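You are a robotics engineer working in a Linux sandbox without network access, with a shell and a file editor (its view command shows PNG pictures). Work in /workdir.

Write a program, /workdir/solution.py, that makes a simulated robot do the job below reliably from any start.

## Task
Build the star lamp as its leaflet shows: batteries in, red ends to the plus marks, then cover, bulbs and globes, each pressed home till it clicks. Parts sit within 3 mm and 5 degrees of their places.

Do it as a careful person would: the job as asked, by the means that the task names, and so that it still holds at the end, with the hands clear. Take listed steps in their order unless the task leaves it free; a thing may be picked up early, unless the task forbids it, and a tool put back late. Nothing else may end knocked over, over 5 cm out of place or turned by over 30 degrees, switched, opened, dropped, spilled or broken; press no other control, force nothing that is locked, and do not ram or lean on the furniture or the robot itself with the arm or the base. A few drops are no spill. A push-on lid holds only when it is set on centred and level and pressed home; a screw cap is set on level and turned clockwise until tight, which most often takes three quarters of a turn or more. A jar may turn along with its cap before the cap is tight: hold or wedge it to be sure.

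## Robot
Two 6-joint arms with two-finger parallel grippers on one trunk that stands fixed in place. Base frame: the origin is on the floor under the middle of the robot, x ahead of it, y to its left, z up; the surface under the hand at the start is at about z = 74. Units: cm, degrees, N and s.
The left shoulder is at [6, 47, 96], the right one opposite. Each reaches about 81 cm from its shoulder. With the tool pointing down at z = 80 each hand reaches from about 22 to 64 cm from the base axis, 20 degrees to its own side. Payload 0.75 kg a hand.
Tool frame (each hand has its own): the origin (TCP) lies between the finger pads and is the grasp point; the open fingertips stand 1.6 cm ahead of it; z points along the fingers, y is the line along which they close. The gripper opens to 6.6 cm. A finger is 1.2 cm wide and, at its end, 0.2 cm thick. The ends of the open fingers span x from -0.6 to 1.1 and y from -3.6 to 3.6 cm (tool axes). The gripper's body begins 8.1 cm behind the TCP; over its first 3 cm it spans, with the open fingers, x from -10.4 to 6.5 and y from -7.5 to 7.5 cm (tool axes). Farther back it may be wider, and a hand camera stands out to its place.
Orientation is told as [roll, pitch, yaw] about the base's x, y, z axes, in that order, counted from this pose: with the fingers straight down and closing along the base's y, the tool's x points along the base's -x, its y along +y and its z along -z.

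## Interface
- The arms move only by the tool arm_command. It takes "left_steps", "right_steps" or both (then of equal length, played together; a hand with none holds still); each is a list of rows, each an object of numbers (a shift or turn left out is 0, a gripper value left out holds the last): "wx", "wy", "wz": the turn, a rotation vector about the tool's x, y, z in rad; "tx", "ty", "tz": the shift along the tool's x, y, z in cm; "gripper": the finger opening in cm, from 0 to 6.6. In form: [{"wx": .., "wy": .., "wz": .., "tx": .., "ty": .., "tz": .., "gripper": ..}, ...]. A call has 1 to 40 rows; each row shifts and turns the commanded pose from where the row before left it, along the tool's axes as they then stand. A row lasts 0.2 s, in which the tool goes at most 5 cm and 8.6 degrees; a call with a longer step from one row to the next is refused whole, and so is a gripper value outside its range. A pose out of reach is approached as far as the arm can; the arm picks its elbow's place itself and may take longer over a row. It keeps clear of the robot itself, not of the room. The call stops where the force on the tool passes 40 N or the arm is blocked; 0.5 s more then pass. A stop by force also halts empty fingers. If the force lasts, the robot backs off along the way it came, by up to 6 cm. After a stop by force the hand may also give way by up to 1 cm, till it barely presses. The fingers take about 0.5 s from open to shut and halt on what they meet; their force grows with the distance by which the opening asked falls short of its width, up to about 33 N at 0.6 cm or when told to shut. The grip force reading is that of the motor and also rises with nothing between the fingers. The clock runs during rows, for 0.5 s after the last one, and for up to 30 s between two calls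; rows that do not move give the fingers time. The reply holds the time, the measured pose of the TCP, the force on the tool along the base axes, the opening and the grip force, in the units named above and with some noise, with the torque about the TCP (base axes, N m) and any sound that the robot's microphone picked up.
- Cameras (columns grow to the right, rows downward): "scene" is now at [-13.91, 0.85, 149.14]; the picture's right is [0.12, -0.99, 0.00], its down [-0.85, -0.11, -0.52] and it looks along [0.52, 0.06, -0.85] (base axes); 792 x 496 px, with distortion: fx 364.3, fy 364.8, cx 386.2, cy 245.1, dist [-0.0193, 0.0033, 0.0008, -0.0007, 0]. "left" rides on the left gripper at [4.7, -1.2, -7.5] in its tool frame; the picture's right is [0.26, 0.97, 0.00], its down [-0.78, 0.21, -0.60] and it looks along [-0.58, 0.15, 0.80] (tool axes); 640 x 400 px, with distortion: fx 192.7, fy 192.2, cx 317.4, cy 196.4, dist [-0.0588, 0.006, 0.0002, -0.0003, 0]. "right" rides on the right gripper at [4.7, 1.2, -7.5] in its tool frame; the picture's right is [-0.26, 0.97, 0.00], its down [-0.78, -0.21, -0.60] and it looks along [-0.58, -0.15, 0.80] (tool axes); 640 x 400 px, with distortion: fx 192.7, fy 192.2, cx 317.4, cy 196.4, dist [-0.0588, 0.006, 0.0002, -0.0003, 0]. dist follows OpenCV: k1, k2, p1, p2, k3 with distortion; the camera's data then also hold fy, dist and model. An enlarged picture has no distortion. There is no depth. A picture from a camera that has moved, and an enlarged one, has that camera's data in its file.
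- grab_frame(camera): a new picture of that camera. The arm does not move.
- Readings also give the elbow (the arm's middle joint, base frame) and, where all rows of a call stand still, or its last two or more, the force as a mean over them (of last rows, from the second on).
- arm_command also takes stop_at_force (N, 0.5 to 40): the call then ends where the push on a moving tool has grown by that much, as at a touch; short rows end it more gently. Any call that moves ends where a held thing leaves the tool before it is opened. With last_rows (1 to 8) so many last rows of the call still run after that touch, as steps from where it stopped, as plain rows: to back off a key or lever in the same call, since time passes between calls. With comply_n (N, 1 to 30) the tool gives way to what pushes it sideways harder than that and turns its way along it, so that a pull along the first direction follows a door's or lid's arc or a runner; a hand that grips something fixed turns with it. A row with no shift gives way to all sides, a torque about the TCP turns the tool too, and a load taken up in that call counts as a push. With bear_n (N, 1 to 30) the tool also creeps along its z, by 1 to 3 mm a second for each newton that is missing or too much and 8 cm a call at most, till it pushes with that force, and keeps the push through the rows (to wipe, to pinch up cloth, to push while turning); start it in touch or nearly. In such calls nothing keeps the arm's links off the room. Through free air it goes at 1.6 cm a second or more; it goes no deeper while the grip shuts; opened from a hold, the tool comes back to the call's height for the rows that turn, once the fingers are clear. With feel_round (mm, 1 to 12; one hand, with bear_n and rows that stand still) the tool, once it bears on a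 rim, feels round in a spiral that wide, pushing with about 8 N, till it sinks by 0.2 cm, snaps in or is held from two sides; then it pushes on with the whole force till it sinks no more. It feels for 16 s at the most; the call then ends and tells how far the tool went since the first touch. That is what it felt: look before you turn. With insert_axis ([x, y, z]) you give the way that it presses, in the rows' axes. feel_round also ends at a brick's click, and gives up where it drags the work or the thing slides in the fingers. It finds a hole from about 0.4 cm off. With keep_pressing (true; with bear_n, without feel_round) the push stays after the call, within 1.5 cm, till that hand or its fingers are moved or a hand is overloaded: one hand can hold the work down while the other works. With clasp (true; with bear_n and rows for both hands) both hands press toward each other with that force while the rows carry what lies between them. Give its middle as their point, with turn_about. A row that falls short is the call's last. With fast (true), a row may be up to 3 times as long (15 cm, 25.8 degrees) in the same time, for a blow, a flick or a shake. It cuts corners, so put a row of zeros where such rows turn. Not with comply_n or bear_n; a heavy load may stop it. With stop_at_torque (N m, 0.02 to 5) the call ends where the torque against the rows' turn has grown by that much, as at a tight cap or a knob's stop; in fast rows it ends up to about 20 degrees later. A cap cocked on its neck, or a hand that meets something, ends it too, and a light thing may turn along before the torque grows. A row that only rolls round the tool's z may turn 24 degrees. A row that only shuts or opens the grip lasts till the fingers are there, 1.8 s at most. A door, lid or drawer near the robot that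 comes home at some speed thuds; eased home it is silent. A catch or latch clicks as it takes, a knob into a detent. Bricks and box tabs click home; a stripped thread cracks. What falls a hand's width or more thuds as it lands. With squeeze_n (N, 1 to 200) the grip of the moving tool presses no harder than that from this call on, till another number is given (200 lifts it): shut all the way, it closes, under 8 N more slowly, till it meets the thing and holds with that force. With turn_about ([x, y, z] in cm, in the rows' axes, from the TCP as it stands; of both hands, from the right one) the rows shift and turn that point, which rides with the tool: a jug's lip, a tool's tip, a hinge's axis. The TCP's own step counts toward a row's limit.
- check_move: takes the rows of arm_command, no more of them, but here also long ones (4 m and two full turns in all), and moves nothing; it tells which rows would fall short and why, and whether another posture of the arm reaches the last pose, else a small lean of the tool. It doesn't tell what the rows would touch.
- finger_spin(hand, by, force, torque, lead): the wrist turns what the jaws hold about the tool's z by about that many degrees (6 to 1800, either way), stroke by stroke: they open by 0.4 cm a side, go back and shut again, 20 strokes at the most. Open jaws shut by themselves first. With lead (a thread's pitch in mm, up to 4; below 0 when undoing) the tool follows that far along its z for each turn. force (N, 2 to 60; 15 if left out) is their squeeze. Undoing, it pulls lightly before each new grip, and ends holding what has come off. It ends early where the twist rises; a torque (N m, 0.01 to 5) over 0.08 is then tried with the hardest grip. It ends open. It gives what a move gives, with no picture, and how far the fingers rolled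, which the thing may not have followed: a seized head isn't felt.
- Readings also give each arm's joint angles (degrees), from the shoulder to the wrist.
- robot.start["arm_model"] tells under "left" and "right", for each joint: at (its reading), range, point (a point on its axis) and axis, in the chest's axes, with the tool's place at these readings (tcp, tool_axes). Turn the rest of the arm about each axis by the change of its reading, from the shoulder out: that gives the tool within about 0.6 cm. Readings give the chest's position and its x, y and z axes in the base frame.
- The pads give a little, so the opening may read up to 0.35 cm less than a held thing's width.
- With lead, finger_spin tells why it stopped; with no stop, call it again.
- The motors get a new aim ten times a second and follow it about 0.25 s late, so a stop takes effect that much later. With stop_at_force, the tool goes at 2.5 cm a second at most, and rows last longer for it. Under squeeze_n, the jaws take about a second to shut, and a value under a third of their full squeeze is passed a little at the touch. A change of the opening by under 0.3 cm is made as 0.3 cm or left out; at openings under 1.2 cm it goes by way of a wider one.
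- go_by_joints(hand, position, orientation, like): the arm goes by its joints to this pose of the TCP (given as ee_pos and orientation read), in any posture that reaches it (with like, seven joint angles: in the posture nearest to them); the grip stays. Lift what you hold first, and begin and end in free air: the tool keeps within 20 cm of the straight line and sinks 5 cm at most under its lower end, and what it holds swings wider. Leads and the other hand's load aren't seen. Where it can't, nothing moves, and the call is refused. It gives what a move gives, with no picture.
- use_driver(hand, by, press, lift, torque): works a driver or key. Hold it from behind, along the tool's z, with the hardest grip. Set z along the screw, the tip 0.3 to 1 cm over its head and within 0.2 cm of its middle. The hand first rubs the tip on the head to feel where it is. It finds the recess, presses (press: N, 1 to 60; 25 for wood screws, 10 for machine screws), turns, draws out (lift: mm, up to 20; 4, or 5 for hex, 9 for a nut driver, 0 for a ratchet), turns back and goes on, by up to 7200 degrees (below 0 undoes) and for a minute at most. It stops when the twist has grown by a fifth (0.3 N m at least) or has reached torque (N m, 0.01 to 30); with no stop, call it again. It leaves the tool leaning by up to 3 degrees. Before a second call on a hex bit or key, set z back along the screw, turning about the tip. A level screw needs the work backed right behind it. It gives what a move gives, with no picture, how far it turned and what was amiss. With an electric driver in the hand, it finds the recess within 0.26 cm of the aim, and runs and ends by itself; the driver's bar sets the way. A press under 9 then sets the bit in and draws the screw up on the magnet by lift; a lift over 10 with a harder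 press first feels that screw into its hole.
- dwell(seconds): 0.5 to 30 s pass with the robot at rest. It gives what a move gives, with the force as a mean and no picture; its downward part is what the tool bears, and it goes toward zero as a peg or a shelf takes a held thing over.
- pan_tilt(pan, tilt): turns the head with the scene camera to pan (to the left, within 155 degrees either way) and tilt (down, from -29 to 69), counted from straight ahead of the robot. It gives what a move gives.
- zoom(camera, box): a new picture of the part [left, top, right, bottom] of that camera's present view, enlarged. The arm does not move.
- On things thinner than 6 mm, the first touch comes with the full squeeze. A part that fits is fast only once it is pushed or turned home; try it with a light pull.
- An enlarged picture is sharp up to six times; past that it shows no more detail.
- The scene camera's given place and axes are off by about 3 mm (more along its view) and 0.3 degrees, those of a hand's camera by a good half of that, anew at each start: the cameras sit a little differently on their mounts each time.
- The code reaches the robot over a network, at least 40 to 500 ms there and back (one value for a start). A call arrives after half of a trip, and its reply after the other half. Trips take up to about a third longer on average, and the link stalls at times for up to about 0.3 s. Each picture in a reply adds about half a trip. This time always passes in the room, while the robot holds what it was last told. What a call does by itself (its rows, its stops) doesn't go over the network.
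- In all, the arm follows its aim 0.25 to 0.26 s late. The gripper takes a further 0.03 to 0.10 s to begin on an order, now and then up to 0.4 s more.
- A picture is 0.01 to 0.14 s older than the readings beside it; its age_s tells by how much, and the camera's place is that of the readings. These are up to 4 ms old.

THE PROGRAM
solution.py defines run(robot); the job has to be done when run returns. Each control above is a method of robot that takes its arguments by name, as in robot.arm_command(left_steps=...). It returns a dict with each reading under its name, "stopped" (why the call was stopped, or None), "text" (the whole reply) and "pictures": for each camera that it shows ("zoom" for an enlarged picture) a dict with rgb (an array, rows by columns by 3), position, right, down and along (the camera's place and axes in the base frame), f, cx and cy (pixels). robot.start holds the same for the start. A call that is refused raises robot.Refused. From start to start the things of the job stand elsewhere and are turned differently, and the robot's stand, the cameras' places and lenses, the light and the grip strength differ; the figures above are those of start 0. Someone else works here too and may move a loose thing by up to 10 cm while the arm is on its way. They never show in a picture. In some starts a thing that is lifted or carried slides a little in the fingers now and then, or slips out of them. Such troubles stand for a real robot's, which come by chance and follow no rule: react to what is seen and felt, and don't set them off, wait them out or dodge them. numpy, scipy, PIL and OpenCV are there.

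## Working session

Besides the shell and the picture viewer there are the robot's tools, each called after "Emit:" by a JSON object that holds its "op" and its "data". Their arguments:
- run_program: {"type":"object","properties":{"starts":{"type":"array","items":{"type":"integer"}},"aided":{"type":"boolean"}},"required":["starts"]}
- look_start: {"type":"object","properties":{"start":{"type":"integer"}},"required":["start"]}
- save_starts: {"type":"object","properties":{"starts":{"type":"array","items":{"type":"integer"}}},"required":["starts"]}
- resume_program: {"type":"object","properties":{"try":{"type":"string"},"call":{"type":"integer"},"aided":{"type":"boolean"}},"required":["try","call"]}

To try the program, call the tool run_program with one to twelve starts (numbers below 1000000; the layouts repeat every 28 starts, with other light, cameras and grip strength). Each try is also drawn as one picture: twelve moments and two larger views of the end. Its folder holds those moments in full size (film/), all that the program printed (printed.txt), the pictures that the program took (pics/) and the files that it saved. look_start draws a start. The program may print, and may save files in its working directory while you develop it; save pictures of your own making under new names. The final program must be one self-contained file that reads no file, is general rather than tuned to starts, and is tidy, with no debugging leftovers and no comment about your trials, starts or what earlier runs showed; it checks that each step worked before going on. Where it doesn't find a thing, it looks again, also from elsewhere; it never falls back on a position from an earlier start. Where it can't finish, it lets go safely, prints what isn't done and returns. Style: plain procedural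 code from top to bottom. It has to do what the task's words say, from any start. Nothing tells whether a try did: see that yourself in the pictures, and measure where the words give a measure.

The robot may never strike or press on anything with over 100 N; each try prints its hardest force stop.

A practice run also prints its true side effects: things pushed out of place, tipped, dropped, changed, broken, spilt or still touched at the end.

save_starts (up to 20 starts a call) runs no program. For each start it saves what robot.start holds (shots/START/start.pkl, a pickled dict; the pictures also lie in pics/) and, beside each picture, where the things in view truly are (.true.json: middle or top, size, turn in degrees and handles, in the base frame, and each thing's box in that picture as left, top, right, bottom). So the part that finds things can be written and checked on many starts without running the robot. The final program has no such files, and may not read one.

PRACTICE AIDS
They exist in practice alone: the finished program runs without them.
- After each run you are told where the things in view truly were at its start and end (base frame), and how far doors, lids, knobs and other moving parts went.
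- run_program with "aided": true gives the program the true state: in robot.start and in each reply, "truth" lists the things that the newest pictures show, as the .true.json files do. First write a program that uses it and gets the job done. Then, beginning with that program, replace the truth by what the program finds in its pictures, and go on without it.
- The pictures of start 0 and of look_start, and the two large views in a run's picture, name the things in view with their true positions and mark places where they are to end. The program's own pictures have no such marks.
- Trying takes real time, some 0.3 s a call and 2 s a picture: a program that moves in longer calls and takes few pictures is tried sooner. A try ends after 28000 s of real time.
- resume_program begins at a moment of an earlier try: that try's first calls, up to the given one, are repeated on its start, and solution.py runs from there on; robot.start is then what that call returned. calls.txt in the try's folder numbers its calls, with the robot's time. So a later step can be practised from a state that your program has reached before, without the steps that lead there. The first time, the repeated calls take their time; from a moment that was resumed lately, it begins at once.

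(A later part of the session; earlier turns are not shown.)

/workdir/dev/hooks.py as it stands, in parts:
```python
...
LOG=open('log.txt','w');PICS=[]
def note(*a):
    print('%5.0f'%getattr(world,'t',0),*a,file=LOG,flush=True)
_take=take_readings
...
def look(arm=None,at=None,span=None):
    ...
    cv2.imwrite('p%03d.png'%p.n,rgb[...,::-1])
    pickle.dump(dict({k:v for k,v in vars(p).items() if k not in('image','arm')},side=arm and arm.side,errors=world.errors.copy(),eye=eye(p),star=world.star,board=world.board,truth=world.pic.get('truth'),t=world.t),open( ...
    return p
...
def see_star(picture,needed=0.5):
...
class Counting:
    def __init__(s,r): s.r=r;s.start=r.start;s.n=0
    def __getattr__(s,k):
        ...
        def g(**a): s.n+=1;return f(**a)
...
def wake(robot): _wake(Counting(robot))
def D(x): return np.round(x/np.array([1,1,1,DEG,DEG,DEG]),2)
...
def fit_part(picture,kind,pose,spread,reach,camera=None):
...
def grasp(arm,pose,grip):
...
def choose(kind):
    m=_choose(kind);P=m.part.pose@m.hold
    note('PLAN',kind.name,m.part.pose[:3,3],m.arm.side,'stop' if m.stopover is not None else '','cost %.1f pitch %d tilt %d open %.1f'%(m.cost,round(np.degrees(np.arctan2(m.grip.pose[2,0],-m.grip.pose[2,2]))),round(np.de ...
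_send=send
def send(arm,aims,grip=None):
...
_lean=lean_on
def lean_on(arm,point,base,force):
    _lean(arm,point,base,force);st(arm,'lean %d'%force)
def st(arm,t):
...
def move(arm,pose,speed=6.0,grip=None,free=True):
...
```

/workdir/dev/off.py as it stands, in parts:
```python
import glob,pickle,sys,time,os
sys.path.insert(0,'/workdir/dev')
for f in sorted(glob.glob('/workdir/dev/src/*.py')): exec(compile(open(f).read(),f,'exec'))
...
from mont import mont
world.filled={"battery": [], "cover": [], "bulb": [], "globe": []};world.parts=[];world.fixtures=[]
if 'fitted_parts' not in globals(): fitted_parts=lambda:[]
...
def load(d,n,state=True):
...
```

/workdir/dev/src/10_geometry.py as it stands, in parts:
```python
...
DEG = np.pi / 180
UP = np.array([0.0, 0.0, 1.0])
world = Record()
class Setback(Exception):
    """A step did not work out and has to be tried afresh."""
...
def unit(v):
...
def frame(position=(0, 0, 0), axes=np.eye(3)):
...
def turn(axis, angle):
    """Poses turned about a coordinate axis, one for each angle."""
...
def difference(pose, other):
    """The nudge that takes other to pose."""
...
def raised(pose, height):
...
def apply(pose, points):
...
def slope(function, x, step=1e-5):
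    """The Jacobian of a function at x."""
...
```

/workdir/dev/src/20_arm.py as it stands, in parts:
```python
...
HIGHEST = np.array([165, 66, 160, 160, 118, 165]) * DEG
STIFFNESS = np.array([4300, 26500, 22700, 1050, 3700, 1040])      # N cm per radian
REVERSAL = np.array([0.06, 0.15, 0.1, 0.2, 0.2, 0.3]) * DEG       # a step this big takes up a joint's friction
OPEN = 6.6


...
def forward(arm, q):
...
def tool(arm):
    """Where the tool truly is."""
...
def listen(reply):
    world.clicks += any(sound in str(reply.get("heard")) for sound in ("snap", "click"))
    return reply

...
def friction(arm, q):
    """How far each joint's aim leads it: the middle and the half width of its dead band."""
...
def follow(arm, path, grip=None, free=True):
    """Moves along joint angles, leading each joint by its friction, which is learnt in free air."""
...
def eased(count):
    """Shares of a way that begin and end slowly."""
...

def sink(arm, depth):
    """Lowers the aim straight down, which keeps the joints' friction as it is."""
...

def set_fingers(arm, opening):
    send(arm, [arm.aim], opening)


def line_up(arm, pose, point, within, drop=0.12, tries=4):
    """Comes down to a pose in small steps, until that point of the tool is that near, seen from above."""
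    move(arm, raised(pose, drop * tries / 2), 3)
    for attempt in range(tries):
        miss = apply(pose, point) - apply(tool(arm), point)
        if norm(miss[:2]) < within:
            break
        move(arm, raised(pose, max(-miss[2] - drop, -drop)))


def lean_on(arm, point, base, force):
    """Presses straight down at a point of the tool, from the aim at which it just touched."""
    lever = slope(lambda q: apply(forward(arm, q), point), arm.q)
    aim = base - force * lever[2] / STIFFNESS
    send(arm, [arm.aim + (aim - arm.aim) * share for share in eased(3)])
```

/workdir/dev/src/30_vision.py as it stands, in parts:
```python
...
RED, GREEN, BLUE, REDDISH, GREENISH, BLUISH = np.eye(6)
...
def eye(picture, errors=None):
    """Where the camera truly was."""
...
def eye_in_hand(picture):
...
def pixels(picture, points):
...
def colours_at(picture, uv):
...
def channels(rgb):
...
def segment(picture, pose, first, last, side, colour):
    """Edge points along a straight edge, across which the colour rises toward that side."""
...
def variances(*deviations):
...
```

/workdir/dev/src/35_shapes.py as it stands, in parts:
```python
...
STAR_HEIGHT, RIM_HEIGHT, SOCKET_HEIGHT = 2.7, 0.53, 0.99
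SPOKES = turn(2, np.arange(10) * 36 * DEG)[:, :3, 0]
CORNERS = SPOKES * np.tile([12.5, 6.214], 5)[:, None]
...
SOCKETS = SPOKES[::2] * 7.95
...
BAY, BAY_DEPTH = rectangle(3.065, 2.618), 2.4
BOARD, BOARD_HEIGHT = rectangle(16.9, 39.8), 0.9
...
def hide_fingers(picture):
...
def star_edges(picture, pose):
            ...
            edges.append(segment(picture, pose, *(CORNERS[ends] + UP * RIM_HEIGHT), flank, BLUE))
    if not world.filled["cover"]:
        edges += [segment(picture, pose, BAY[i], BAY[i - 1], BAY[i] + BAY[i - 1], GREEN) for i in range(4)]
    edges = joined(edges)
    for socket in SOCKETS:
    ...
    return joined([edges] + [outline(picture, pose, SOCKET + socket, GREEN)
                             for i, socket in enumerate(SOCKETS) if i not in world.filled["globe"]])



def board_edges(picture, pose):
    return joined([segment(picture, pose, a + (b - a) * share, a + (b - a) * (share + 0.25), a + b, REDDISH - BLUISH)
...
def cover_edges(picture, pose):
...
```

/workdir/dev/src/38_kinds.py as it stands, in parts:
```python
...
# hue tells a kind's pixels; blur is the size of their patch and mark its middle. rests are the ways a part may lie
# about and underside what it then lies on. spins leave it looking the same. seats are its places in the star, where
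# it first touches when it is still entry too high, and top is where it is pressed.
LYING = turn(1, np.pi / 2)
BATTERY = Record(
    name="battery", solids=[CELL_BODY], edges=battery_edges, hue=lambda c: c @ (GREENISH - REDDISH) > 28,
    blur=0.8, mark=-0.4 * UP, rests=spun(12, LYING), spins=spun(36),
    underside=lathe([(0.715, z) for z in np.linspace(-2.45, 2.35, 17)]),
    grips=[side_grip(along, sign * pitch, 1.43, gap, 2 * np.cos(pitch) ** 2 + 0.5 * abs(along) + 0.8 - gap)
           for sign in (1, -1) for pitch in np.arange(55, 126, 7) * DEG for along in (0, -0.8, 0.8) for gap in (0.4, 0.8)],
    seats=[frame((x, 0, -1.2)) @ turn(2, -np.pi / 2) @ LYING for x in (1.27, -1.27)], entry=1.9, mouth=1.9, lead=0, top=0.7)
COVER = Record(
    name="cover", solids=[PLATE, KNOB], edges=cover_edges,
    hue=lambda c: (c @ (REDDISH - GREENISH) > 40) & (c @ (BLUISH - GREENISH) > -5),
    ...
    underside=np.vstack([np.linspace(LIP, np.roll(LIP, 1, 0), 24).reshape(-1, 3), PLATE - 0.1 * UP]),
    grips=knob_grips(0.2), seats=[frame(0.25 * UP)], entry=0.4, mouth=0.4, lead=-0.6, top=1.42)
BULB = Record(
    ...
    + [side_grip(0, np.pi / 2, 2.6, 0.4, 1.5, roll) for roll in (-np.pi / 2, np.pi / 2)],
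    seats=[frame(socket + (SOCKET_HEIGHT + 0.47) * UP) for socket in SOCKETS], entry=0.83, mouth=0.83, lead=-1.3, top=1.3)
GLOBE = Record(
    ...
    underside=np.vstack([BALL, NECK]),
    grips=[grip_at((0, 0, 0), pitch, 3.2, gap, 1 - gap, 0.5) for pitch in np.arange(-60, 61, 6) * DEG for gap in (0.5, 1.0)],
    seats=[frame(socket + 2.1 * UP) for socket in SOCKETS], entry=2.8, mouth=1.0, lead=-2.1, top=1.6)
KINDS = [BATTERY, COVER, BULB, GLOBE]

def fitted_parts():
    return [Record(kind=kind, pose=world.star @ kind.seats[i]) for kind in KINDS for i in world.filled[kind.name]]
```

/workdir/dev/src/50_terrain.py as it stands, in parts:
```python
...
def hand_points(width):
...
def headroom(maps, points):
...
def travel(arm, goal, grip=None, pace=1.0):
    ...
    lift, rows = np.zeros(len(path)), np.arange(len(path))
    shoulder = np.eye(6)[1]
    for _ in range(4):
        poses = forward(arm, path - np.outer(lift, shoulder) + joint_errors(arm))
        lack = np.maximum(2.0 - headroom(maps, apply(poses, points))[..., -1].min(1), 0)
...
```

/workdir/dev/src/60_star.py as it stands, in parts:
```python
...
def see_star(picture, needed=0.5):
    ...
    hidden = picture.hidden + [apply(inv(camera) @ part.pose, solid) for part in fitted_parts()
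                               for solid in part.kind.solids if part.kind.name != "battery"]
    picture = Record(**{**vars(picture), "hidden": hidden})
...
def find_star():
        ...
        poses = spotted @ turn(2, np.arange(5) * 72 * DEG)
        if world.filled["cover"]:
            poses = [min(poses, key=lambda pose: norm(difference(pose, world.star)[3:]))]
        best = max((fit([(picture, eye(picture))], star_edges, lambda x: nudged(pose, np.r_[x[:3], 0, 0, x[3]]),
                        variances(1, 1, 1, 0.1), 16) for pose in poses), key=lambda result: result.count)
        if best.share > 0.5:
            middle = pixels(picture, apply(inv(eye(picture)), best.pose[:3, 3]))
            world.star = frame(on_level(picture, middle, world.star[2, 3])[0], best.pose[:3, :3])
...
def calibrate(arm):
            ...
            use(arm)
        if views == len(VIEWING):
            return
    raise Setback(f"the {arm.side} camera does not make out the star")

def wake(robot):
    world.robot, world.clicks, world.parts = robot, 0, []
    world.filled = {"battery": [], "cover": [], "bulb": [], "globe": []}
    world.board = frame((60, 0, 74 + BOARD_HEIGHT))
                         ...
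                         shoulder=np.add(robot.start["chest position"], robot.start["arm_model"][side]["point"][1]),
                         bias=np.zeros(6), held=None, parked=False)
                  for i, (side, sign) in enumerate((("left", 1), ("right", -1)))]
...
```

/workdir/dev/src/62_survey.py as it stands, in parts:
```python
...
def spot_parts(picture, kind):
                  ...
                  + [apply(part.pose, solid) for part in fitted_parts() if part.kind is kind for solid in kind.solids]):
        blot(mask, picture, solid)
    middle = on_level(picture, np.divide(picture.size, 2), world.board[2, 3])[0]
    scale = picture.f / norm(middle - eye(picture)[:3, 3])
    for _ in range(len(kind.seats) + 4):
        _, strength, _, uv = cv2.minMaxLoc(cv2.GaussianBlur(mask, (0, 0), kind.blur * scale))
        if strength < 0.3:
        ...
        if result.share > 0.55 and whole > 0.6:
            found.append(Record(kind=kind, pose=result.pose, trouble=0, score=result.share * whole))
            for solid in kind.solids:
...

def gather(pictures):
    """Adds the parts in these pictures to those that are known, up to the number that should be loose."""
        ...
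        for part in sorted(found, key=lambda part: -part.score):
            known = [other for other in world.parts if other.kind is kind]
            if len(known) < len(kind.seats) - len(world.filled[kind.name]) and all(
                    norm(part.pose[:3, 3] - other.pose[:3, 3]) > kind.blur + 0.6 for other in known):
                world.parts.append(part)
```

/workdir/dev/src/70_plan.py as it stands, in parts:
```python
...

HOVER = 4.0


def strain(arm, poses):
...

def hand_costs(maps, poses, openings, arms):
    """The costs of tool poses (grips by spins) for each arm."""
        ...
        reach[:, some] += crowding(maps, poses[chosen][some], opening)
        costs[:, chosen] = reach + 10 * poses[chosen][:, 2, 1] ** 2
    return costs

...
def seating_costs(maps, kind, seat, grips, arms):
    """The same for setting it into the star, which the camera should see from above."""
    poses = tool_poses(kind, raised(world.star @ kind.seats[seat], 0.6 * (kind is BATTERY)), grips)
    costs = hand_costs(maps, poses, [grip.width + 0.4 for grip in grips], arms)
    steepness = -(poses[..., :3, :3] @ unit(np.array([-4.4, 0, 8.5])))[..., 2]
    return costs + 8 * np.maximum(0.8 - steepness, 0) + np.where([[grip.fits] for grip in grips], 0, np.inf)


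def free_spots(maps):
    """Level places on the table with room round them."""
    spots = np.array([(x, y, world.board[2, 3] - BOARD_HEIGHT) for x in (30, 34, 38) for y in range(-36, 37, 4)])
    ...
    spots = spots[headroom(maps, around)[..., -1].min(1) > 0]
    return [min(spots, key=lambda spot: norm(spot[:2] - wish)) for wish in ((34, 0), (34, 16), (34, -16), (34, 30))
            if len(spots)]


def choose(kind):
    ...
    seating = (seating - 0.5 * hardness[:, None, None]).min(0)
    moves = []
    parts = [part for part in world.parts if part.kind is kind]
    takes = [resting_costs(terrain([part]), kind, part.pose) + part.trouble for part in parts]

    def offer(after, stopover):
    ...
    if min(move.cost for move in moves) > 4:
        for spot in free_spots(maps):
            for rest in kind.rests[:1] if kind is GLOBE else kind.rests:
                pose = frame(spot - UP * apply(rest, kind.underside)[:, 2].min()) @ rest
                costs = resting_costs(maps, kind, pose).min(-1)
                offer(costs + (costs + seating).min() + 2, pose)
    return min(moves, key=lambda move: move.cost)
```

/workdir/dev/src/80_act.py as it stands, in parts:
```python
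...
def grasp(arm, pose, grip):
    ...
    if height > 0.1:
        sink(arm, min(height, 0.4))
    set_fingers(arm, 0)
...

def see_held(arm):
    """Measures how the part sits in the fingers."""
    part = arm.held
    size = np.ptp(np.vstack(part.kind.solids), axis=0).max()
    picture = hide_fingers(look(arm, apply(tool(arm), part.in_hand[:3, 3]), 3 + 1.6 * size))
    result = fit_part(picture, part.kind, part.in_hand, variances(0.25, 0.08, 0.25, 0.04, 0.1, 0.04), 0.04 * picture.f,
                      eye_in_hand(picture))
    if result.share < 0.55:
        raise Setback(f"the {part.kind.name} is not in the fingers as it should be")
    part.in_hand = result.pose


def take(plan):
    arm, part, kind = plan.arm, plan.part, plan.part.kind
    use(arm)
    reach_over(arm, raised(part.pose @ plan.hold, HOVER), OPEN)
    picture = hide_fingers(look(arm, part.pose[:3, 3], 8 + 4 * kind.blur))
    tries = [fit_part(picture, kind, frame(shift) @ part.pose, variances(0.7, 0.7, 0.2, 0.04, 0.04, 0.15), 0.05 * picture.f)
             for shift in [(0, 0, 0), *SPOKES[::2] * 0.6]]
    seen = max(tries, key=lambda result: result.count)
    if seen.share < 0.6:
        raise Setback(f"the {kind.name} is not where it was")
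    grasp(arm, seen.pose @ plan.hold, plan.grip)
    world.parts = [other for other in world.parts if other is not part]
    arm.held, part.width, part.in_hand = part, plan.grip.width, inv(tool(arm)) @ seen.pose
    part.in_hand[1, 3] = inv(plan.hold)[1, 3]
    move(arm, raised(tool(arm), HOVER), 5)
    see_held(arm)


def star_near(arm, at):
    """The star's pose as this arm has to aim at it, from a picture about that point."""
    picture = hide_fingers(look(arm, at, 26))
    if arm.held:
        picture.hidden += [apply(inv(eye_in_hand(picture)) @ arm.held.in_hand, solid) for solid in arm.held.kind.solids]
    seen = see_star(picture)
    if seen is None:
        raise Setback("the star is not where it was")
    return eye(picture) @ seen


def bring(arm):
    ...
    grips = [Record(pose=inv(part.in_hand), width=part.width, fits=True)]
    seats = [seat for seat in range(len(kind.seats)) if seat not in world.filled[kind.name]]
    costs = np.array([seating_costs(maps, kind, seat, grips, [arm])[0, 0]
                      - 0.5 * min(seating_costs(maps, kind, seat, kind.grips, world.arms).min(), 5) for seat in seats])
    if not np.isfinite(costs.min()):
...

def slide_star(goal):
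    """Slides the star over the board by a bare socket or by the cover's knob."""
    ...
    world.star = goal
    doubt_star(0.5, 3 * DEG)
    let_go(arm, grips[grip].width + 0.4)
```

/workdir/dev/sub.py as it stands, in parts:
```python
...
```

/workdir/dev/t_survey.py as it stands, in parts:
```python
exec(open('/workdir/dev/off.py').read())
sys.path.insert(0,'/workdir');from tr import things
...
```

View /workdir/pics/m.png

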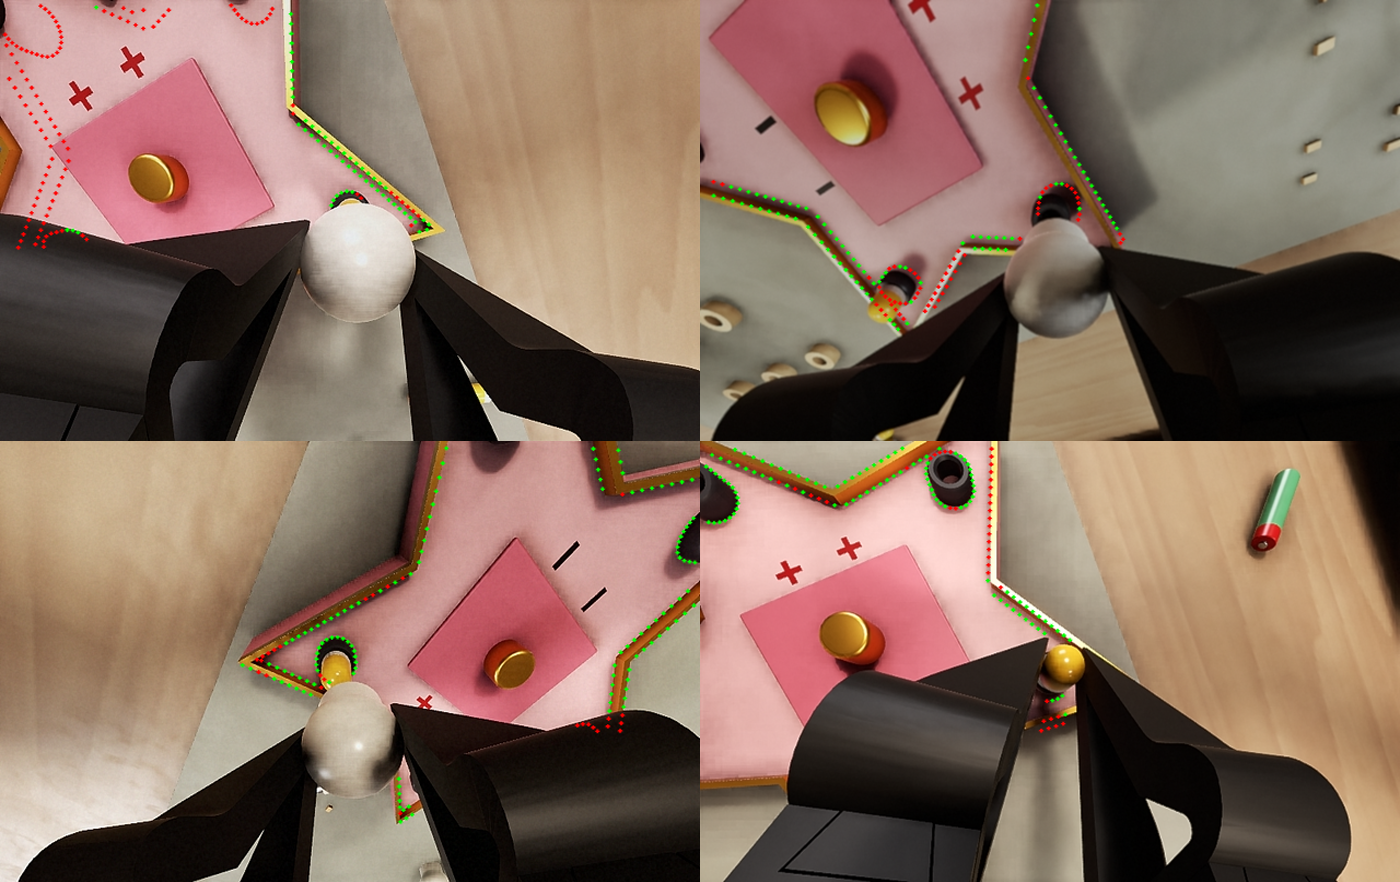

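```bash
cd /workdir; cp -r dev/src dev/src_025; python - <<'E'
import sys;sys.path.insert(0,'dev')
from sub import sub
sub('20','[4300, 26500, 22700, 1050, 3700, 1040]','[15000, 26500, 22700, 4500, 3700, 1040]')
sub('20','''    world.clicks += any(sound in str(reply.get("heard")) for sound in ("snap", "click"))
''','''    heard = str(reply.get("heard"))
    world.clicks += heard.count("snap") + heard.count("click")
    world.pops += heard.count("pop")
''')
s=open('dev/src/20_arm.py').read()
s=s[:s.index('def sink(')]+'''def set_fingers(arm, opening):
    send(arm, [arm.aim], opening)


def levers(arm, point):
    """How a point of the tool moves as each joint turns."""
    return slope(lambda q: apply(forward(arm, q), point), arm.q)


def dip(arm, point, depth):
    """Lowers a point of the tool by the shoulder alone, since each joint that moves adds its own error."""
    step = SHOULDER * depth / -levers(arm, point)[2, 1]
    follow(arm, [arm.q + step * share for share in eased(int(abs(depth) / 0.3) + 2)], free=False)


def line_up(arm, pose, point, within, way=-UP, tries=4):
    """Comes down to a pose in small steps, until a point of the tool is that near to its way there."""
    move(arm, frame(-0.25 * way) @ pose, 3)
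    for _ in range(tries):
        miss = apply(tool(arm), point) - apply(pose, point)
        if norm(miss + way * miss[2]) < within:
            break
        move(arm, frame(-max(miss[2] - 0.1, -0.1) * way) @ pose)


def lean_on(arm, point, force):
    """Presses straight down at a point of the tool; with no force, the arm rests where it is."""
    give = -force * levers(arm, point)[2] / STIFFNESS
    middle, band = friction(arm, arm.q)
    aim = arm.q + middle + give + band * np.clip(give / REVERSAL, -1, 1)
    send(arm, [arm.aim + (aim - arm.aim) * share for share in eased(3)])
'''
s=s.replace('OPEN = 6.6\n','SHOULDER = np.eye(6)[1]\nOPEN = 6.6\n')
open('dev/src/20_arm.py','w').write(s)
sub('50','''    shoulder = np.eye(6)[1]\n''','')
sub('50','np.outer(lift, shoulder)','np.outer(lift, SHOULDER)',2)
sub('35','''    if not world.filled["cover"]:
        edges += [segment(picture, pose, BAY[i], BAY[i - 1], BAY[i] + BAY[i - 1], GREEN) for i in range(4)]
''','''    if world.filled["cover"]:
        points, normals, colours = cover_edges(picture, pose @ COVER.seats[0])
        edges.append((apply(COVER.seats[0], points), normals, colours))
    else:
        edges += [segment(picture, pose, BAY[i], BAY[i - 1], BAY[i] + BAY[i - 1], GREEN) for i in range(4)]
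''')
sub('35','''world.filled["globe"]])



''','''world.filled["globe"]])


''')
sub('60','''for solid in part.kind.solids if part.kind.name != "battery"]''','''for solid in part.kind.solids if part.kind is BULB or part.kind is GLOBE]''')
sub('60','''    world.robot, world.clicks, world.parts = robot, 0, []
''','''    world.robot, world.clicks, world.pops, world.parts, world.failures = robot, 0, 0, [], []
''')
sub('60','bias=np.zeros(6), held=None, parked=False)','bias=np.zeros(6), held=None, parked=False, calibrated=False)')
sub('60','''        if views == len(VIEWING):
            return''','''        if views == len(VIEWING):
            arm.calibrated = True
            return''')
sub('38','''entry=1.9, mouth=1.9, lead=0, top=0.7)''','''entry=1.9, mouth=1.9, lead=0)''')
sub('38','''lead=-0.6, top=1.42)''','''lead=-0.6)''')
sub('38','''lead=-1.3, top=1.3)''','''lead=-1.3)''')
sub('38','''lead=-2.1, top=1.6)''','''lead=-2.1)''')
sub('38','3.2, gap, 1 - gap, 0.5)','3.2, gap, 1 - gap, 0.95)')
sub('38','''seats are its places in the star, where
# it first touches when it is still entry too high, and top is where it is pressed.''','''seats are its places in the star.
# On its way there it begins to enter at the height entry, and its point at the height lead has to pass a narrow
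# opening at the height mouth.''')
sub('38','''def fitted_parts():
    return [Record(kind=kind, pose=world.star @ kind.seats[i]) for kind in KINDS for i in world.filled[kind.name]]
''','''def fitted_parts():
    return [Record(kind=kind, seat=seat, pose=world.star @ kind.seats[seat])
            for kind in KINDS for seat in world.filled[kind.name]]


def empty_seats(kind):
    return [seat for seat in range(len(kind.seats)) if seat not in world.filled[kind.name]]


def loose_parts(kind):
    return [part for part in world.parts if part.kind is kind]
''')
sub('62','pose=result.pose, trouble=0, score','pose=result.pose, score')
sub('62','''            known = [other for other in world.parts if other.kind is kind]
            if len(known) < len(kind.seats) - len(world.filled[kind.name]) and all(
                    norm(part.pose[:3, 3] - other.pose[:3, 3]) > kind.blur + 0.6 for other in known):
                world.parts.append(part)
''','''            if unseen(kind) > 0 and all(norm(part.pose[:3, 3] - other.pose[:3, 3]) > kind.blur + 0.6
                                        for other in loose_parts(kind)):
                world.parts.append(part)


def read_marks():
    """Turns each battery's seat so that its red end lies toward the red plus mark."""
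    picture = look(at=world.star[:3, 3], span=20)
    for i, seat in enumerate(BATTERY.seats):
        marks = [apply(inv(eye(picture)) @ world.star, SPOKES * 0.15 + (seat[0, 3], y, 0)) for y in (-3.9, 3.9)]
        redness = [(channels(colours_at(picture, pixels(picture, mark))) @ REDDISH).max() for mark in marks]
        BATTERY.seats[i] = frame(seat[:3, 3]) @ turn(2, (np.argmax(redness) - 0.5) * np.pi) @ LYING


def survey():
    """Finds the star, the board and the loose parts afresh."""
    find_star()
    tiles = [look(at=(x, y, world.board[2, 3]), span=60) for y in (-24, 24) for x in (33, 62)]
    find_board(tiles)
    world.parts = []
    gather(tiles)


def search(kind):
    """Looks farther afield, then from the hands, which see behind the star and close to the robot."""
    level = world.board[2, 3]
    survey()
    for x, y in ((45, 0), (70, 0), (30, 45), (30, -45), (65, 45), (65, -45)):
        if not loose_parts(kind):
            gather([look(at=(x, y, level), span=45)])
    for spot in (world.star[:3, 3], (24, 0, level), (24, 22, level), (24, -22, level), (62, 24, level), (62, -24, level)):
        for arm in world.arms:
            way = np.subtract(spot, arm.shoulder)
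            if not loose_parts(kind) and spot[1] * arm.shoulder[1] > -500:
                lean = np.clip((norm(way[:2]) - 35) * 1.2, 0, 45) * DEG
                pose = frame(spot) @ turn(2, np.arctan2(way[1], way[0])) @ turn(1, np.pi - lean) @ frame((-4, 0, -16))
                use(arm)
                reach_over(arm, pose, OPEN)
                gather([hide_fingers(look(arm, spot, 36))])
    if not loose_parts(kind):
        raise Setback(f"no loose {kind.name} is to be seen")
''')
sub('62','''def gather(pictures):''','''def unseen(kind):
    held = [arm for arm in world.arms if arm.held and arm.held.kind is kind]
    return len(empty_seats(kind)) - len(loose_parts(kind)) - len(held)


def gather(pictures):''')
sub('62','''        blot(mask, picture, solid)
    middle =''','''        blot(mask, picture, solid)
    for arm in world.arms:
        if arm.held:
            blot(mask, picture, apply(tool(arm) @ arm.held.in_hand, 2 * np.vstack(arm.held.kind.solids)))
    middle =''')
# planner
sub('70','''        costs[:, chosen] = reach + 10 * poses[chosen][:, 2, 1] ** 2
''','''        costs[:, chosen] = reach + 10 * poses[chosen][:, 2, 1] ** 2 + misgivings(poses[chosen])
''')
sub('70','''def hand_costs(''','''def misgivings(poses):
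    """Extra costs for tool poses like those at which something has failed."""
    return sum(2 * np.exp(-((poses - failed) ** 2 * [4, 4, 4, 0.2]).sum((-1, -2))) for failed in world.failures)


def hand_costs(''')
sub('70','''    """The same for setting it into the star, which the camera should see from above."""''','''    """The same for setting it into the star, of which the camera should see much, and from above."""''')
sub('70','''    return costs + 8 * np.maximum(0.8 - steepness, 0) + np.where([[grip.fits] for grip in grips], 0, np.inf)
''','''    rays = unit(apply(inv(raised(poses, kind.entry + 1.5)), apply(world.star, np.vstack([CORNERS, SOCKETS]))) - LENS)
    aside, ahead = np.abs(rays[..., 1]), np.arctan2(-rays[..., 0], rays[..., 2])
    shown = ((aside < 0.8) & (ahead > -12 * DEG) & (ahead < (20 + 20 * aside) * DEG)).sum(-1)
    return (costs + 8 * np.maximum(0.8 - steepness, 0) + 0.2 * np.maximum(7 - shown, 0)
            + np.where([[grip.fits] for grip in grips], 0, np.inf))


def hardship(maps, kind, seat):
    """The cost of the easiest way into a seat."""
    return seating_costs(maps, kind, seat, kind.grips, world.arms).min()


def star_goal():
    """A place nearby, with a clear way to it, at which the star's empty seats are much easier to reach; or None."""
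    def worst(star):
        world.star = star
        maps = terrain()
        return min(max(hardship(maps, kind, seat) for kind in KINDS for seat in empty_seats(kind)), 12)

    star, maps = world.star, terrain(star=False)
    best, goal = worst(star) - 2.5, None
    foot = apply(star, np.linspace(CORNERS, np.roll(CORNERS, 1, 0), 12).reshape(-1, 3)) - (STAR_HEIGHT - 0.1) * UP
    for shift in turn(2, np.array([0, 25, -25, 50, -50, 80, -80]) * DEG)[:, :3, 0] * -4.4 if best > 1 else []:
        room = min(clearance(maps, foot + shift * share + 2 * UP * (maps[0, 0, 0] > 99)).min() for share in (0.3, 0.6, 1))
        on_board = np.abs(apply(inv(world.board) @ frame(shift) @ star, SOCKETS)[:, :2]) < BOARD[0, :2] - 0.5
        if room > 0 and on_board.all() and worst(frame(shift) @ star) < best:
            best, goal = worst(world.star) - 0.3, world.star
    world.star = star
    return goal
''')
sub('70','''        room = min(clearance(maps, foot + shift * share + 2 * UP * (maps[0, 0, 0] > 99)).min() for share in (0.3, 0.6, 1))
''','''        room = min(headroom(maps, foot + shift * share)[:, 3].min() for share in (0.3, 0.6, 1))
''')
sub('70','HOVER = 4.0\n','HOVER = 4.0\nLENS = np.array([4.7, 0, -7.5])\n')
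sub('70','unit(np.array([-4.4, 0, 8.5]))','unit(UP - LENS)')
sub('70','''    seats = [seat for seat in range(len(kind.seats)) if seat not in world.filled[kind.name]]
    seating = np.array([seating_costs(maps, kind, seat, kind.grips, world.arms).min(-1) for seat in seats])
''','''    seating = np.array([seating_costs(maps, kind, seat, kind.grips, world.arms).min(-1) for seat in empty_seats(kind)])
''')
sub('70','''    moves = []
    parts = [part for part in world.parts if part.kind is kind]
    takes = [resting_costs(terrain([part]), kind, part.pose) + part.trouble for part in parts]
''','''    moves, parts = [], loose_parts(kind)
    takes = [resting_costs(terrain([part]), kind, part.pose) for part in parts]
''')
sub('70','''        for spot in free_spots(maps):
            for rest in kind.rests[:1] if kind is GLOBE else kind.rests:
                pose = frame(spot - UP * apply(rest, kind.underside)[:, 2].min()) @ rest
                costs = resting_costs(maps, kind, pose).min(-1)
                offer(costs + (costs + seating).min() + 2, pose)
''','''        for pose in stopovers(maps, kind):
            costs = resting_costs(maps, kind, pose).min(-1)
            offer(costs + (costs + seating).min() + 2, pose)
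''')
sub('70','''def free_spots(maps):
    """Level places on the table with room round them."""''','''def stopovers(maps, kind):
    """Poses in which a part can rest on the table, with room round it."""''')
sub('70','''    return [min(spots, key=lambda spot: norm(spot[:2] - wish)) for wish in ((34, 0), (34, 16), (34, -16), (34, 30))
            if len(spots)]
''','''    spots = [min(spots, key=lambda spot: norm(spot[:2] - (34, y))) for y in (0, 16, -16, 30) if len(spots)]
    return [frame(spot - UP * apply(rest, kind.underside)[:, 2].min()) @ rest
            for spot in spots for rest in (kind.rests[:1] if kind is GLOBE else kind.rests)]
''')
# acting
sub('80','''        sink(arm, min(height, 0.4))''','''        dip(arm, TIP, min(height, 0.4))''')
s=open('dev/src/80_act.py').read()
a,b=s.index('def see_held'),s.index('def slide_star')
s=s[:a]+'''def see_held(arm):
    """Measures how the part sits in the fingers; it may have slid downward."""
    part, kind = arm.held, arm.held.kind
    size = np.ptp(np.vstack(kind.solids), axis=0).max()
    picture = hide_fingers(look(arm, apply(tool(arm), part.in_hand[:3, 3]), 3 + 1.6 * size))
    spread = variances(0.25, 0.06, 0.25, 0.02, kind.sway, 0.02)
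    tries = [fit_part(picture, kind, frame(-slid * tool(arm)[2, :3] * (1, 0, 1)) @ part.in_hand, spread, 0.03 * picture.f,
                      eye_in_hand(picture)) for slid in (0, 0.4, 0.8, -0.4)]
    seen = max(tries, key=lambda result: result.count * result.share)
    if seen.share < 0.5:
        raise Setback(f"the {kind.name} is not in the fingers as it should be")
    part.in_hand = seen.pose


def seize(arm, part, grip, hold):
    """Looks at a part from the hover above it and grasps it."""
    kind = part.kind
    use(arm)
    reach_over(arm, raised(part.pose @ hold, HOVER), OPEN)
    world.attempt = part.pose @ hold
    picture = hide_fingers(look(arm, part.pose[:3, 3], 8 + 4 * kind.blur))
    spread = variances(0.7, 0.7, 0.2, 2 * kind.sway, 2 * kind.sway, 0.15 * (kind is not GLOBE) + 0.001)
    tries = [fit_part(picture, kind, frame(shift) @ part.pose, spread, 0.05 * picture.f)
             for shift in [(0, 0, 0), *SPOKES[::2] * 0.6]]
    seen = max(tries, key=lambda result: result.count)
    if seen.share < 0.6:
        raise Setback(f"the {kind.name} is not where it was")
    grasp(arm, seen.pose @ hold, grip)
    part.width, part.in_hand = grip.width, inv(tool(arm)) @ seen.pose
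    part.in_hand[1, 3] = inv(hold)[1, 3]


def take(plan):
    arm, part = plan.arm, plan.part
    seize(arm, part, plan.grip, plan.hold)
    arm.held, world.parts = part, [other for other in world.parts if other is not part]
    move(arm, raised(tool(arm), HOVER), 5)
    see_held(arm)


def let_go(arm, width):
    lean_on(arm, TIP, 0)
    set_fingers(arm, width + 0.6)
    arm.held = None
    move(arm, raised(tool(arm), HOVER), 5)


def lay_down(arm, poses):
    """Leaves the held part in the easiest of these poses."""
    part = arm.held
    poses = np.reshape(poses, (-1, 1, 4, 4)) @ part.kind.spins
    costs = hand_costs(terrain(), poses @ inv(part.in_hand), [part.width + 0.6] * len(poses), [arm])[0]
    if not np.isfinite(costs).any():
        raise Setback(f"there is no place to lay the {part.kind.name} down")
    part.pose = poses[np.unravel_index(np.argmin(costs), costs.shape)]
    goal = part.pose @ inv(part.in_hand)
    use(arm)
    reach_over(arm, raised(goal, HOVER))
    move(arm, raised(goal, 0.9), 4)
    move(arm, raised(goal, 0.3), 2, free=False)
    dip(arm, TIP, tool(arm)[2, 3] - goal[2, 3] + 0.2)
    part.pose[:2, 3] = (tool(arm) @ part.in_hand)[:2, 3]
    world.parts.append(part)
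    let_go(arm, part.width + 0.4)


def star_near(arm, at):
    """The star's pose as this arm has to aim at it, from a wide picture and a closer one about that point."""
    found = None
    for span in (60, 24):
        picture = hide_fingers(look(arm, at, span))
        if arm.held:
            held = inv(eye_in_hand(picture)) @ arm.held.in_hand
            picture.hidden += [apply(held, solid) for solid in arm.held.kind.solids]
        seen = see_star(picture)
        found = found if seen is None else eye(picture) @ seen
    if found is None:
        raise Setback("the star is not where it was")
    return found


'''+s[b:]
s=s.replace('''    doubt_star(0.5, 3 * DEG)
    let_go(arm, grips[grip].width + 0.4)''','''    let_go(arm, grips[grip].width + 0.4)
    find_star()''')
open('dev/src/80_act.py','w').write(s)
sub('38','entry=1.9, mouth=1.9, lead=0)','entry=1.9, mouth=1.9, lead=0, sway=0.06)')
sub('38','lead=-0.6)','lead=-0.6, sway=0.04)')
sub('38','lead=-1.3)','lead=-1.3, sway=0.025)')
sub('38','lead=-2.1)','lead=-2.1, sway=0.005)')
sub('80','2 * kind.sway, 2 * kind.sway','0.7 * kind.sway, 0.7 * kind.sway')
E
cat > dev/src/85_fit.py <<'E'


# ---------------------------------------------------------------- setting parts in

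def bring(arm):
    """Carries the held part over the best seat. Returns the seat and the part's pose there, in the star's frame."""
    part, kind, maps = arm.held, arm.held.kind, terrain()
    grips, seats = [Record(pose=inv(part.in_hand), width=part.width, fits=True)], empty_seats(kind)
    costs = np.array([seating_costs(maps, kind, seat, grips, [arm])[0, 0] - 0.5 * min(hardship(maps, kind, seat), 5)
                      for seat in seats])
    if not np.isfinite(costs.min()):
        raise Setback(f"the {kind.name} cannot be set in as it is held")
    row, spin = np.unravel_index(np.argmin(costs), costs.shape)
    home = kind.seats[seats[row]] @ kind.spins[spin]
    world.attempt = world.star @ home @ inv(part.in_hand)
    use(arm)
    reach_over(arm, raised(world.attempt, kind.entry + 1.5))
    return seats[row], home


def press(arm, point):
    """Presses down harder and harder until it clicks. Tells whether it did, and stayed so."""
    clicks, pops = world.clicks, world.pops
    for force in (11, 16, 20, 24):
        lean_on(arm, point, force)
        if world.clicks - clicks > world.pops - pops:
            break
    lean_on(arm, point, 0)
    home = world.clicks - clicks > world.pops - pops
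    world.pops -= min(world.clicks - clicks - home, world.pops - pops)
    return home


def insert(arm, home, offset):
    """One try at lowering the held part into its place and pressing it home."""
    part, kind = arm.held, arm.held.kind
    see_held(arm)
    place = frame(offset) @ star_near(arm, (world.star @ home)[:3, 3]) @ home
    goal = place @ inv(part.in_hand)
    lead = apply(inv(goal), place[:3, 3] + kind.lead * UP)

    def height():
        return apply(tool(arm), lead)[2] - apply(goal, lead)[2]

    if kind.entry > kind.mouth and height() > kind.entry:
        line_up(arm, raised(goal, kind.entry + 0.2), lead, 0.2)
    way = levers(arm, lead)[:, 1] / -levers(arm, lead)[2, 1]
    line_up(arm, frame(-0.4 * way) @ raised(goal, kind.mouth), lead, 0.07, way, 6)
    doubt_star(0.25, 1.2 * DEG)
    dip(arm, lead, height() - kind.mouth + 0.45)
    if kind.mouth > height() + 0.25 > 1.25:
        move(arm, raised(goal, 0.5), 1.5, free=False)
    clicks = world.clicks
    lean_on(arm, lead, 5)
    if world.clicks > clicks or (height() < 0.5 * kind.mouth + 0.3 and press(arm, lead)):
        return True
    move(arm, raised(tool(arm), kind.mouth + 0.9 - height()), 2, free=False)
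    return False


def set_in(arm):
    """Sets the held part into the star, with the aim shifted a little where it does not go in."""
    kind = arm.held.kind
    seat, home = bring(arm)
    for offset in np.vstack([np.zeros((2, 3)), 0.16 * SPOKES[[0, 5, 8, 2]]]):
        if insert(arm, home, offset):
            world.filled[kind.name].append(seat)
            let_go(arm, arm.width + 0.1)
            return
    raise Setback(f"the {kind.name} does not go in")
E
cat > dev/src/90_main.py <<'E'


# ---------------------------------------------------------------- the job

PATIENCE = 10       # setbacks in a row


def get_clear():
    """Notes what the hands still hold, opens the others and lifts them off the work."""
    for arm in world.arms:
        if not arm.parked:
            lean_on(arm, TIP, 0)
        if arm.held:
            set_fingers(arm, 0)
            if arm.width < 0.6 * arm.held.width:
                arm.held = None
        if clearance(terrain(), apply(tool(arm), hand_points(arm.width))).min() < 1.6:
            if not arm.held:
                set_fingers(arm, min(arm.width + 0.6, OPEN))
            if np.isfinite(strain(arm, raised(tool(arm), HOVER))):
                move(arm, raised(tool(arm), HOVER), 4, free=False)


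def take_stock():
    """Gets the arms and the knowledge of the table ready for the next step."""
    get_clear()
    if not all(arm.calibrated for arm in world.arms):
        find_star()
        for arm in world.arms:
            if not arm.calibrated:
                calibrate(arm)
        find_star()
        read_marks()
    survey()


def advance(kind, setbacks):
    """Takes the next step with a part of that kind."""
    goal = star_goal()
    holder = next((arm for arm in world.arms if arm.held), None)
    if holder and holder.held.kind is kind and goal is None and setbacks == 1:
        set_in(holder)
    elif holder:
        lay_down(holder, stopovers(terrain(), holder.held.kind))
    elif goal is not None:
        slide_star(goal)
    elif not loose_parts(kind):
        search(kind)
    else:
        plan = choose(kind)
        if not np.isfinite(plan.cost):
            raise Setback(f"no hand can take a {kind.name}")
        take(plan)
        if plan.stopover is None:
            set_in(plan.arm)
        else:
            lay_down(plan.arm, plan.stopover)


def finish():
    """Lays down what is still held, clears the hands away and tells what is left to do."""
    try:
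        get_clear()
        for arm in world.arms:
            if arm.held:
                lay_down(arm, stopovers(terrain(), arm.held.kind))
            park(arm)
    except (Setback, world.robot.Refused) as reason:
        print(f"The hands could not be cleared away: {reason}.")
    left = [f"{len(empty_seats(kind))} x {kind.name}" for kind in KINDS if empty_seats(kind)]
    print("Not done: " + ", ".join(left) + "." if left else "The lamp is built: every part has clicked home.")


def run(robot):
    wake(robot)
    setbacks, ready = 0, False
    while setbacks < PATIENCE and any(empty_seats(kind) for kind in KINDS):
        fitted = len(fitted_parts())
        try:
            if not ready:
                take_stock()
            ready, world.attempt = True, None
            advance(next(kind for kind in KINDS if empty_seats(kind)), setbacks)
        except (Setback, robot.Refused) as reason:
            print(f"Setback: {reason}.")
            setbacks, ready = setbacks + 1, False
            if world.attempt is not None:
                world.failures.append(world.attempt)
        if len(fitted_parts()) > fitted:
            setbacks = 0
    finish()
E
python - <<'E'
import sys;sys.path.insert(0,'/workdir/dev')
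from sub import sub
sub('60','''world.parts, world.failures = robot, 0, 0, [], []
''','''world.parts = robot, 0, 0, []
    world.attempt, world.failures = None, []
''')
H='/workdir/dev/hooks.py'
sub(H,'''def lean_on(arm,point,base,force):
    _lean(arm,point,base,force);st(arm,'lean %d'%force)''','''def lean_on(arm,point,force):
    _lean(arm,point,force);st(arm,'lean %d'%force)
_dip=dip
def dip(arm,point,depth):
    st(arm,'lined');_dip(arm,point,depth);st(arm,'dip')
_insert=insert
def insert(arm,home,offset):
    world.home=home;k=arm.held.kind;n=world.robot.n
    try:
        ok=_insert(arm,home,offset);note('INSERT',k.name,ok,offset,'call',n,arm.side,'tilt %d'%np.degrees(np.arccos(-tool(arm)[2,2])))
        if ok and RESID:
            lean_on(arm,TIP,0);see_held(arm);S=star_near(arm,(world.star@home)[:3,3]);note('RESID',k.name,D(difference(tool(arm)@arm.held.in_hand,S@home)))
        return ok
    finally: world.home=world.H=None
RESID=False
_print=print
def print(*a): note('PRINT',*a,'call',world.robot.n);_print(*a)
_gather=gather
def gather(p):
    _gather(p);note('parts',[(q.kind.name[:2],q.pose[:2,3].round(1).tolist()) for q in world.parts],'unseen',[unseen(k) for k in KINDS])
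_slide=slide_star
def slide_star(g):
    note('SLIDE',world.star[:2,3],g[:2,3]);_slide(g)
_lay=lay_down
def lay_down(a,p):
    q=a.held;_lay(a,p);note('LAID',q.kind.name,q.pose[:3,3])''')
sub(H,"def __init__(s,r): s.r=r;s.start=r.start;s.n=0","def __init__(s,r): s.r=r;s.start=r.start;s.n=0;s.Refused=r.Refused")
sub(H,"t=world.t),open","t=world.t,filled=world.filled,call=real.n),open")
sub(H,"'cost %.1f pitch","'call',world.robot.n,'cost %.1f pitch")
sub(H,"""def note(*a):
    print(""","""def note(*a):
    __import__('builtins').print(""")
sub('/workdir/dev/off.py',"world.fixtures=[]","world.failures=[];world.pops=0")
E
cat > dev/t_plan.py <<'E'
exec(open('/workdir/dev/off.py').read())
L=pickle.load(open('dev/layouts.pkl','rb'));K={k.name:k for k in KINDS};world.errors=np.zeros(36)
def desc(m):
    P=m.part.pose@m.hold;return '%s%s%.1f'%(m.arm.side[0].upper(),'*' if m.stopover is not None else '',m.cost)+(' %s'%m.part.pose[:2,3].round() if m.cost>6 else '')
for s in [int(a) for a in sys.argv[1:]] or sorted(L):
    world.board,world.star,ps=L[s];world.parts=[Record(kind=K[n],pose=p) for n,p in ps];world.filled={k:[] for k in K}
    t0=time.time();print(s,world.star[:2,3].round(),end=' ')
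    for kind in KINDS:
        print('|',kind.name[:2],end=' ');n=0
        while empty_seats(kind) and n<14:
            n+=1;g=star_goal()
            if g is not None: print('SLIDE',(g-world.star)[:2,3].round(1),end=' ');world.star=g;continue
            m=choose(kind);print(desc(m),end=', ')
            if not np.isfinite(m.cost): break
            if m.stopover is not None: m.part.pose=m.stopover;continue
            maps=terrain();seats=empty_seats(kind)
            c=[seating_costs(maps,kind,i,[m.grip],[m.arm]).min()-.5*min(5,hardship(maps,kind,i)) for i in seats]
            world.filled[kind.name].append(seats[np.argmin(c)]);world.parts=[p for p in world.parts if p is not m.part]
    print('%.0fs'%(time.time()-t0))
E
python dev/t_plan.py
```

```text
0 [54.  0.] | ba R2.7, SLIDE [-4.  -1.9] R1.3, | co R0.3, | bu L0.1, L0.2, L1.7, L*2.0, R0.0, L*2.1, R0.1, | gl L0.0, R0.0, L0.0, R0.0, R0.2, 5s
1 [55.  0.] | ba R2.4, R4.0, | co R0.8, | bu L0.0, L0.0, L0.0, L1.1, L*2.0, R0.0, | gl R0.0, L0.0, SLIDE [-4.  -1.9] R0.0, L0.0, R0.3, 3s
3 [54.  1.] | ba R2.5, R*3.9, L1.9, | co R0.8, | bu L0.0, L0.0, L3.0, L*3.6, L0.0, R*8.2 [ 38. -14.], R0.0, | gl L0.0, R0.0, L0.0, R0.1, SLIDE [-4.4  0. ] R2.1, 4s
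4 [54. -0.] | ba R1.5, L4.2, | co R0.7, | bu L0.0, L0.1, L1.4, L2.3, L*2.8, R0.0, | gl R0.0, L0.0, R0.0, L0.0, SLIDE [-4.4  0. ] R0.3, 4s
5 [60. -5.] | ba SLIDE [-4.4  0. ] R0.9, R1.6, | co R0.4, | bu L0.0, L0.4, L1.5, L*2.0, R0.0, L*5.7, R0.5, | gl R0.0, R0.0, R0.0, L0.0, L*7.1 [73. 18.], R1.6, 4s
6 [55. -0.] | ba R3.1, SLIDE [-4.  -1.9] R1.0, | co R0.3, | bu L0.0, L0.0, L0.0, L1.2, L*2.0, R0.0, | gl L0.0, R0.0, L0.0, R0.0, R0.3, 4s
7 [55. -5.] | ba R0.8, R2.5, | co R0.3, | bu L0.0, L0.0, L0.7, L*2.0, R0.0, L*2.3, R0.3, | gl L0.0, R0.0, R0.0, L0.0, R1.1, 3s
8 [54. -1.] | ba R1.5, R3.0, | co R0.7, | bu L0.0, L0.0, L0.0, L*2.0, R0.0, R*2.9, R0.9, | gl R0.0, R0.0, SLIDE [-4.4  0. ] L0.0, L0.0, R0.3, 3s
9 [55. -5.] | ba R0.8, R1.3, | co R0.3, | bu L0.0, L0.0, L0.2, L*2.0, R0.0, L*5.3, R0.3, | gl R0.0, R0.0, L0.0, L0.0, R1.1, 3s
10 [55.  1.] | ba R4.0, R4.0, | co R1.1, | bu L0.0, L0.0, L0.0, L1.0, L*2.0, R0.0, | gl R0.0, L0.0, R0.0, L0.0, SLIDE [-4.   1.9] R*2.2, L0.2, 4s
11 [55.  0.] | ba SLIDE [-4.  -1.9] R0.6, R1.2, | co R0.3, | bu L0.0, L0.7, L1.2, L*2.0, R0.0, L*2.2, R0.2, | gl R0.0, L0.0, L0.0, R0.0, R1.7, 5s
12 [55.  0.] | ba R2.7, R*4.4, R2.4, | co R0.8, | bu L0.0, L0.0, L0.5, L4.9, L*5.0, R0.0, | gl R0.0, R0.0, R0.0, L0.0, SLIDE [-4.  -1.9] L*2.3, R0.3, 4s
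13 [54.  0.] | ba R2.7, R*3.8, L1.7, | co R0.7, | bu L0.0, L1.5, L2.0, R*2.0, R0.0, L*6.0, L0.9, | gl R0.0, L0.0, SLIDE [-4.   1.9] L0.0, R0.0, Linf [70. 10.], 4s
14 [54.  0.] | ba R1.9, SLIDE [-4.4  0. ] R1.0, | co R0.3, | bu L0.0, L0.0, L0.0, L3.3, L*2.0, R0.0, | gl L0.0, R0.0, R0.0, L0.0, R0.7, 4s
15 [60. -5.] | ba SLIDE [-4.4  0. ] R1.0, R1.6, | co R0.4, | bu L0.0, L0.3, L1.5, L*2.0, R0.0, L*3.3, R0.5, | gl R0.0, R0.0, L0.0, R1.6, L*4.3, R1.6, 4s
16 [55. -9.] | ba R0.3, R1.7, | co R0.1, | bu L0.0, L0.2, L*2.0, R0.0, L*5.0, R0.0, L*8.4 [38. 11.], R0.2, | gl R0.0, L0.0, R0.0, R0.2, L*3.8, L0.1, 3s
19 [55. 10.] | ba L*2.7, L0.3, R*3.2, L1.2, | co R*2.1, L0.1, | bu L0.0, L0.0, L0.0, L3.7, L*2.1, R0.1, | gl L0.0, L0.0, R0.1, R*2.0, L0.0, R*2.2, L0.2, 4s
```

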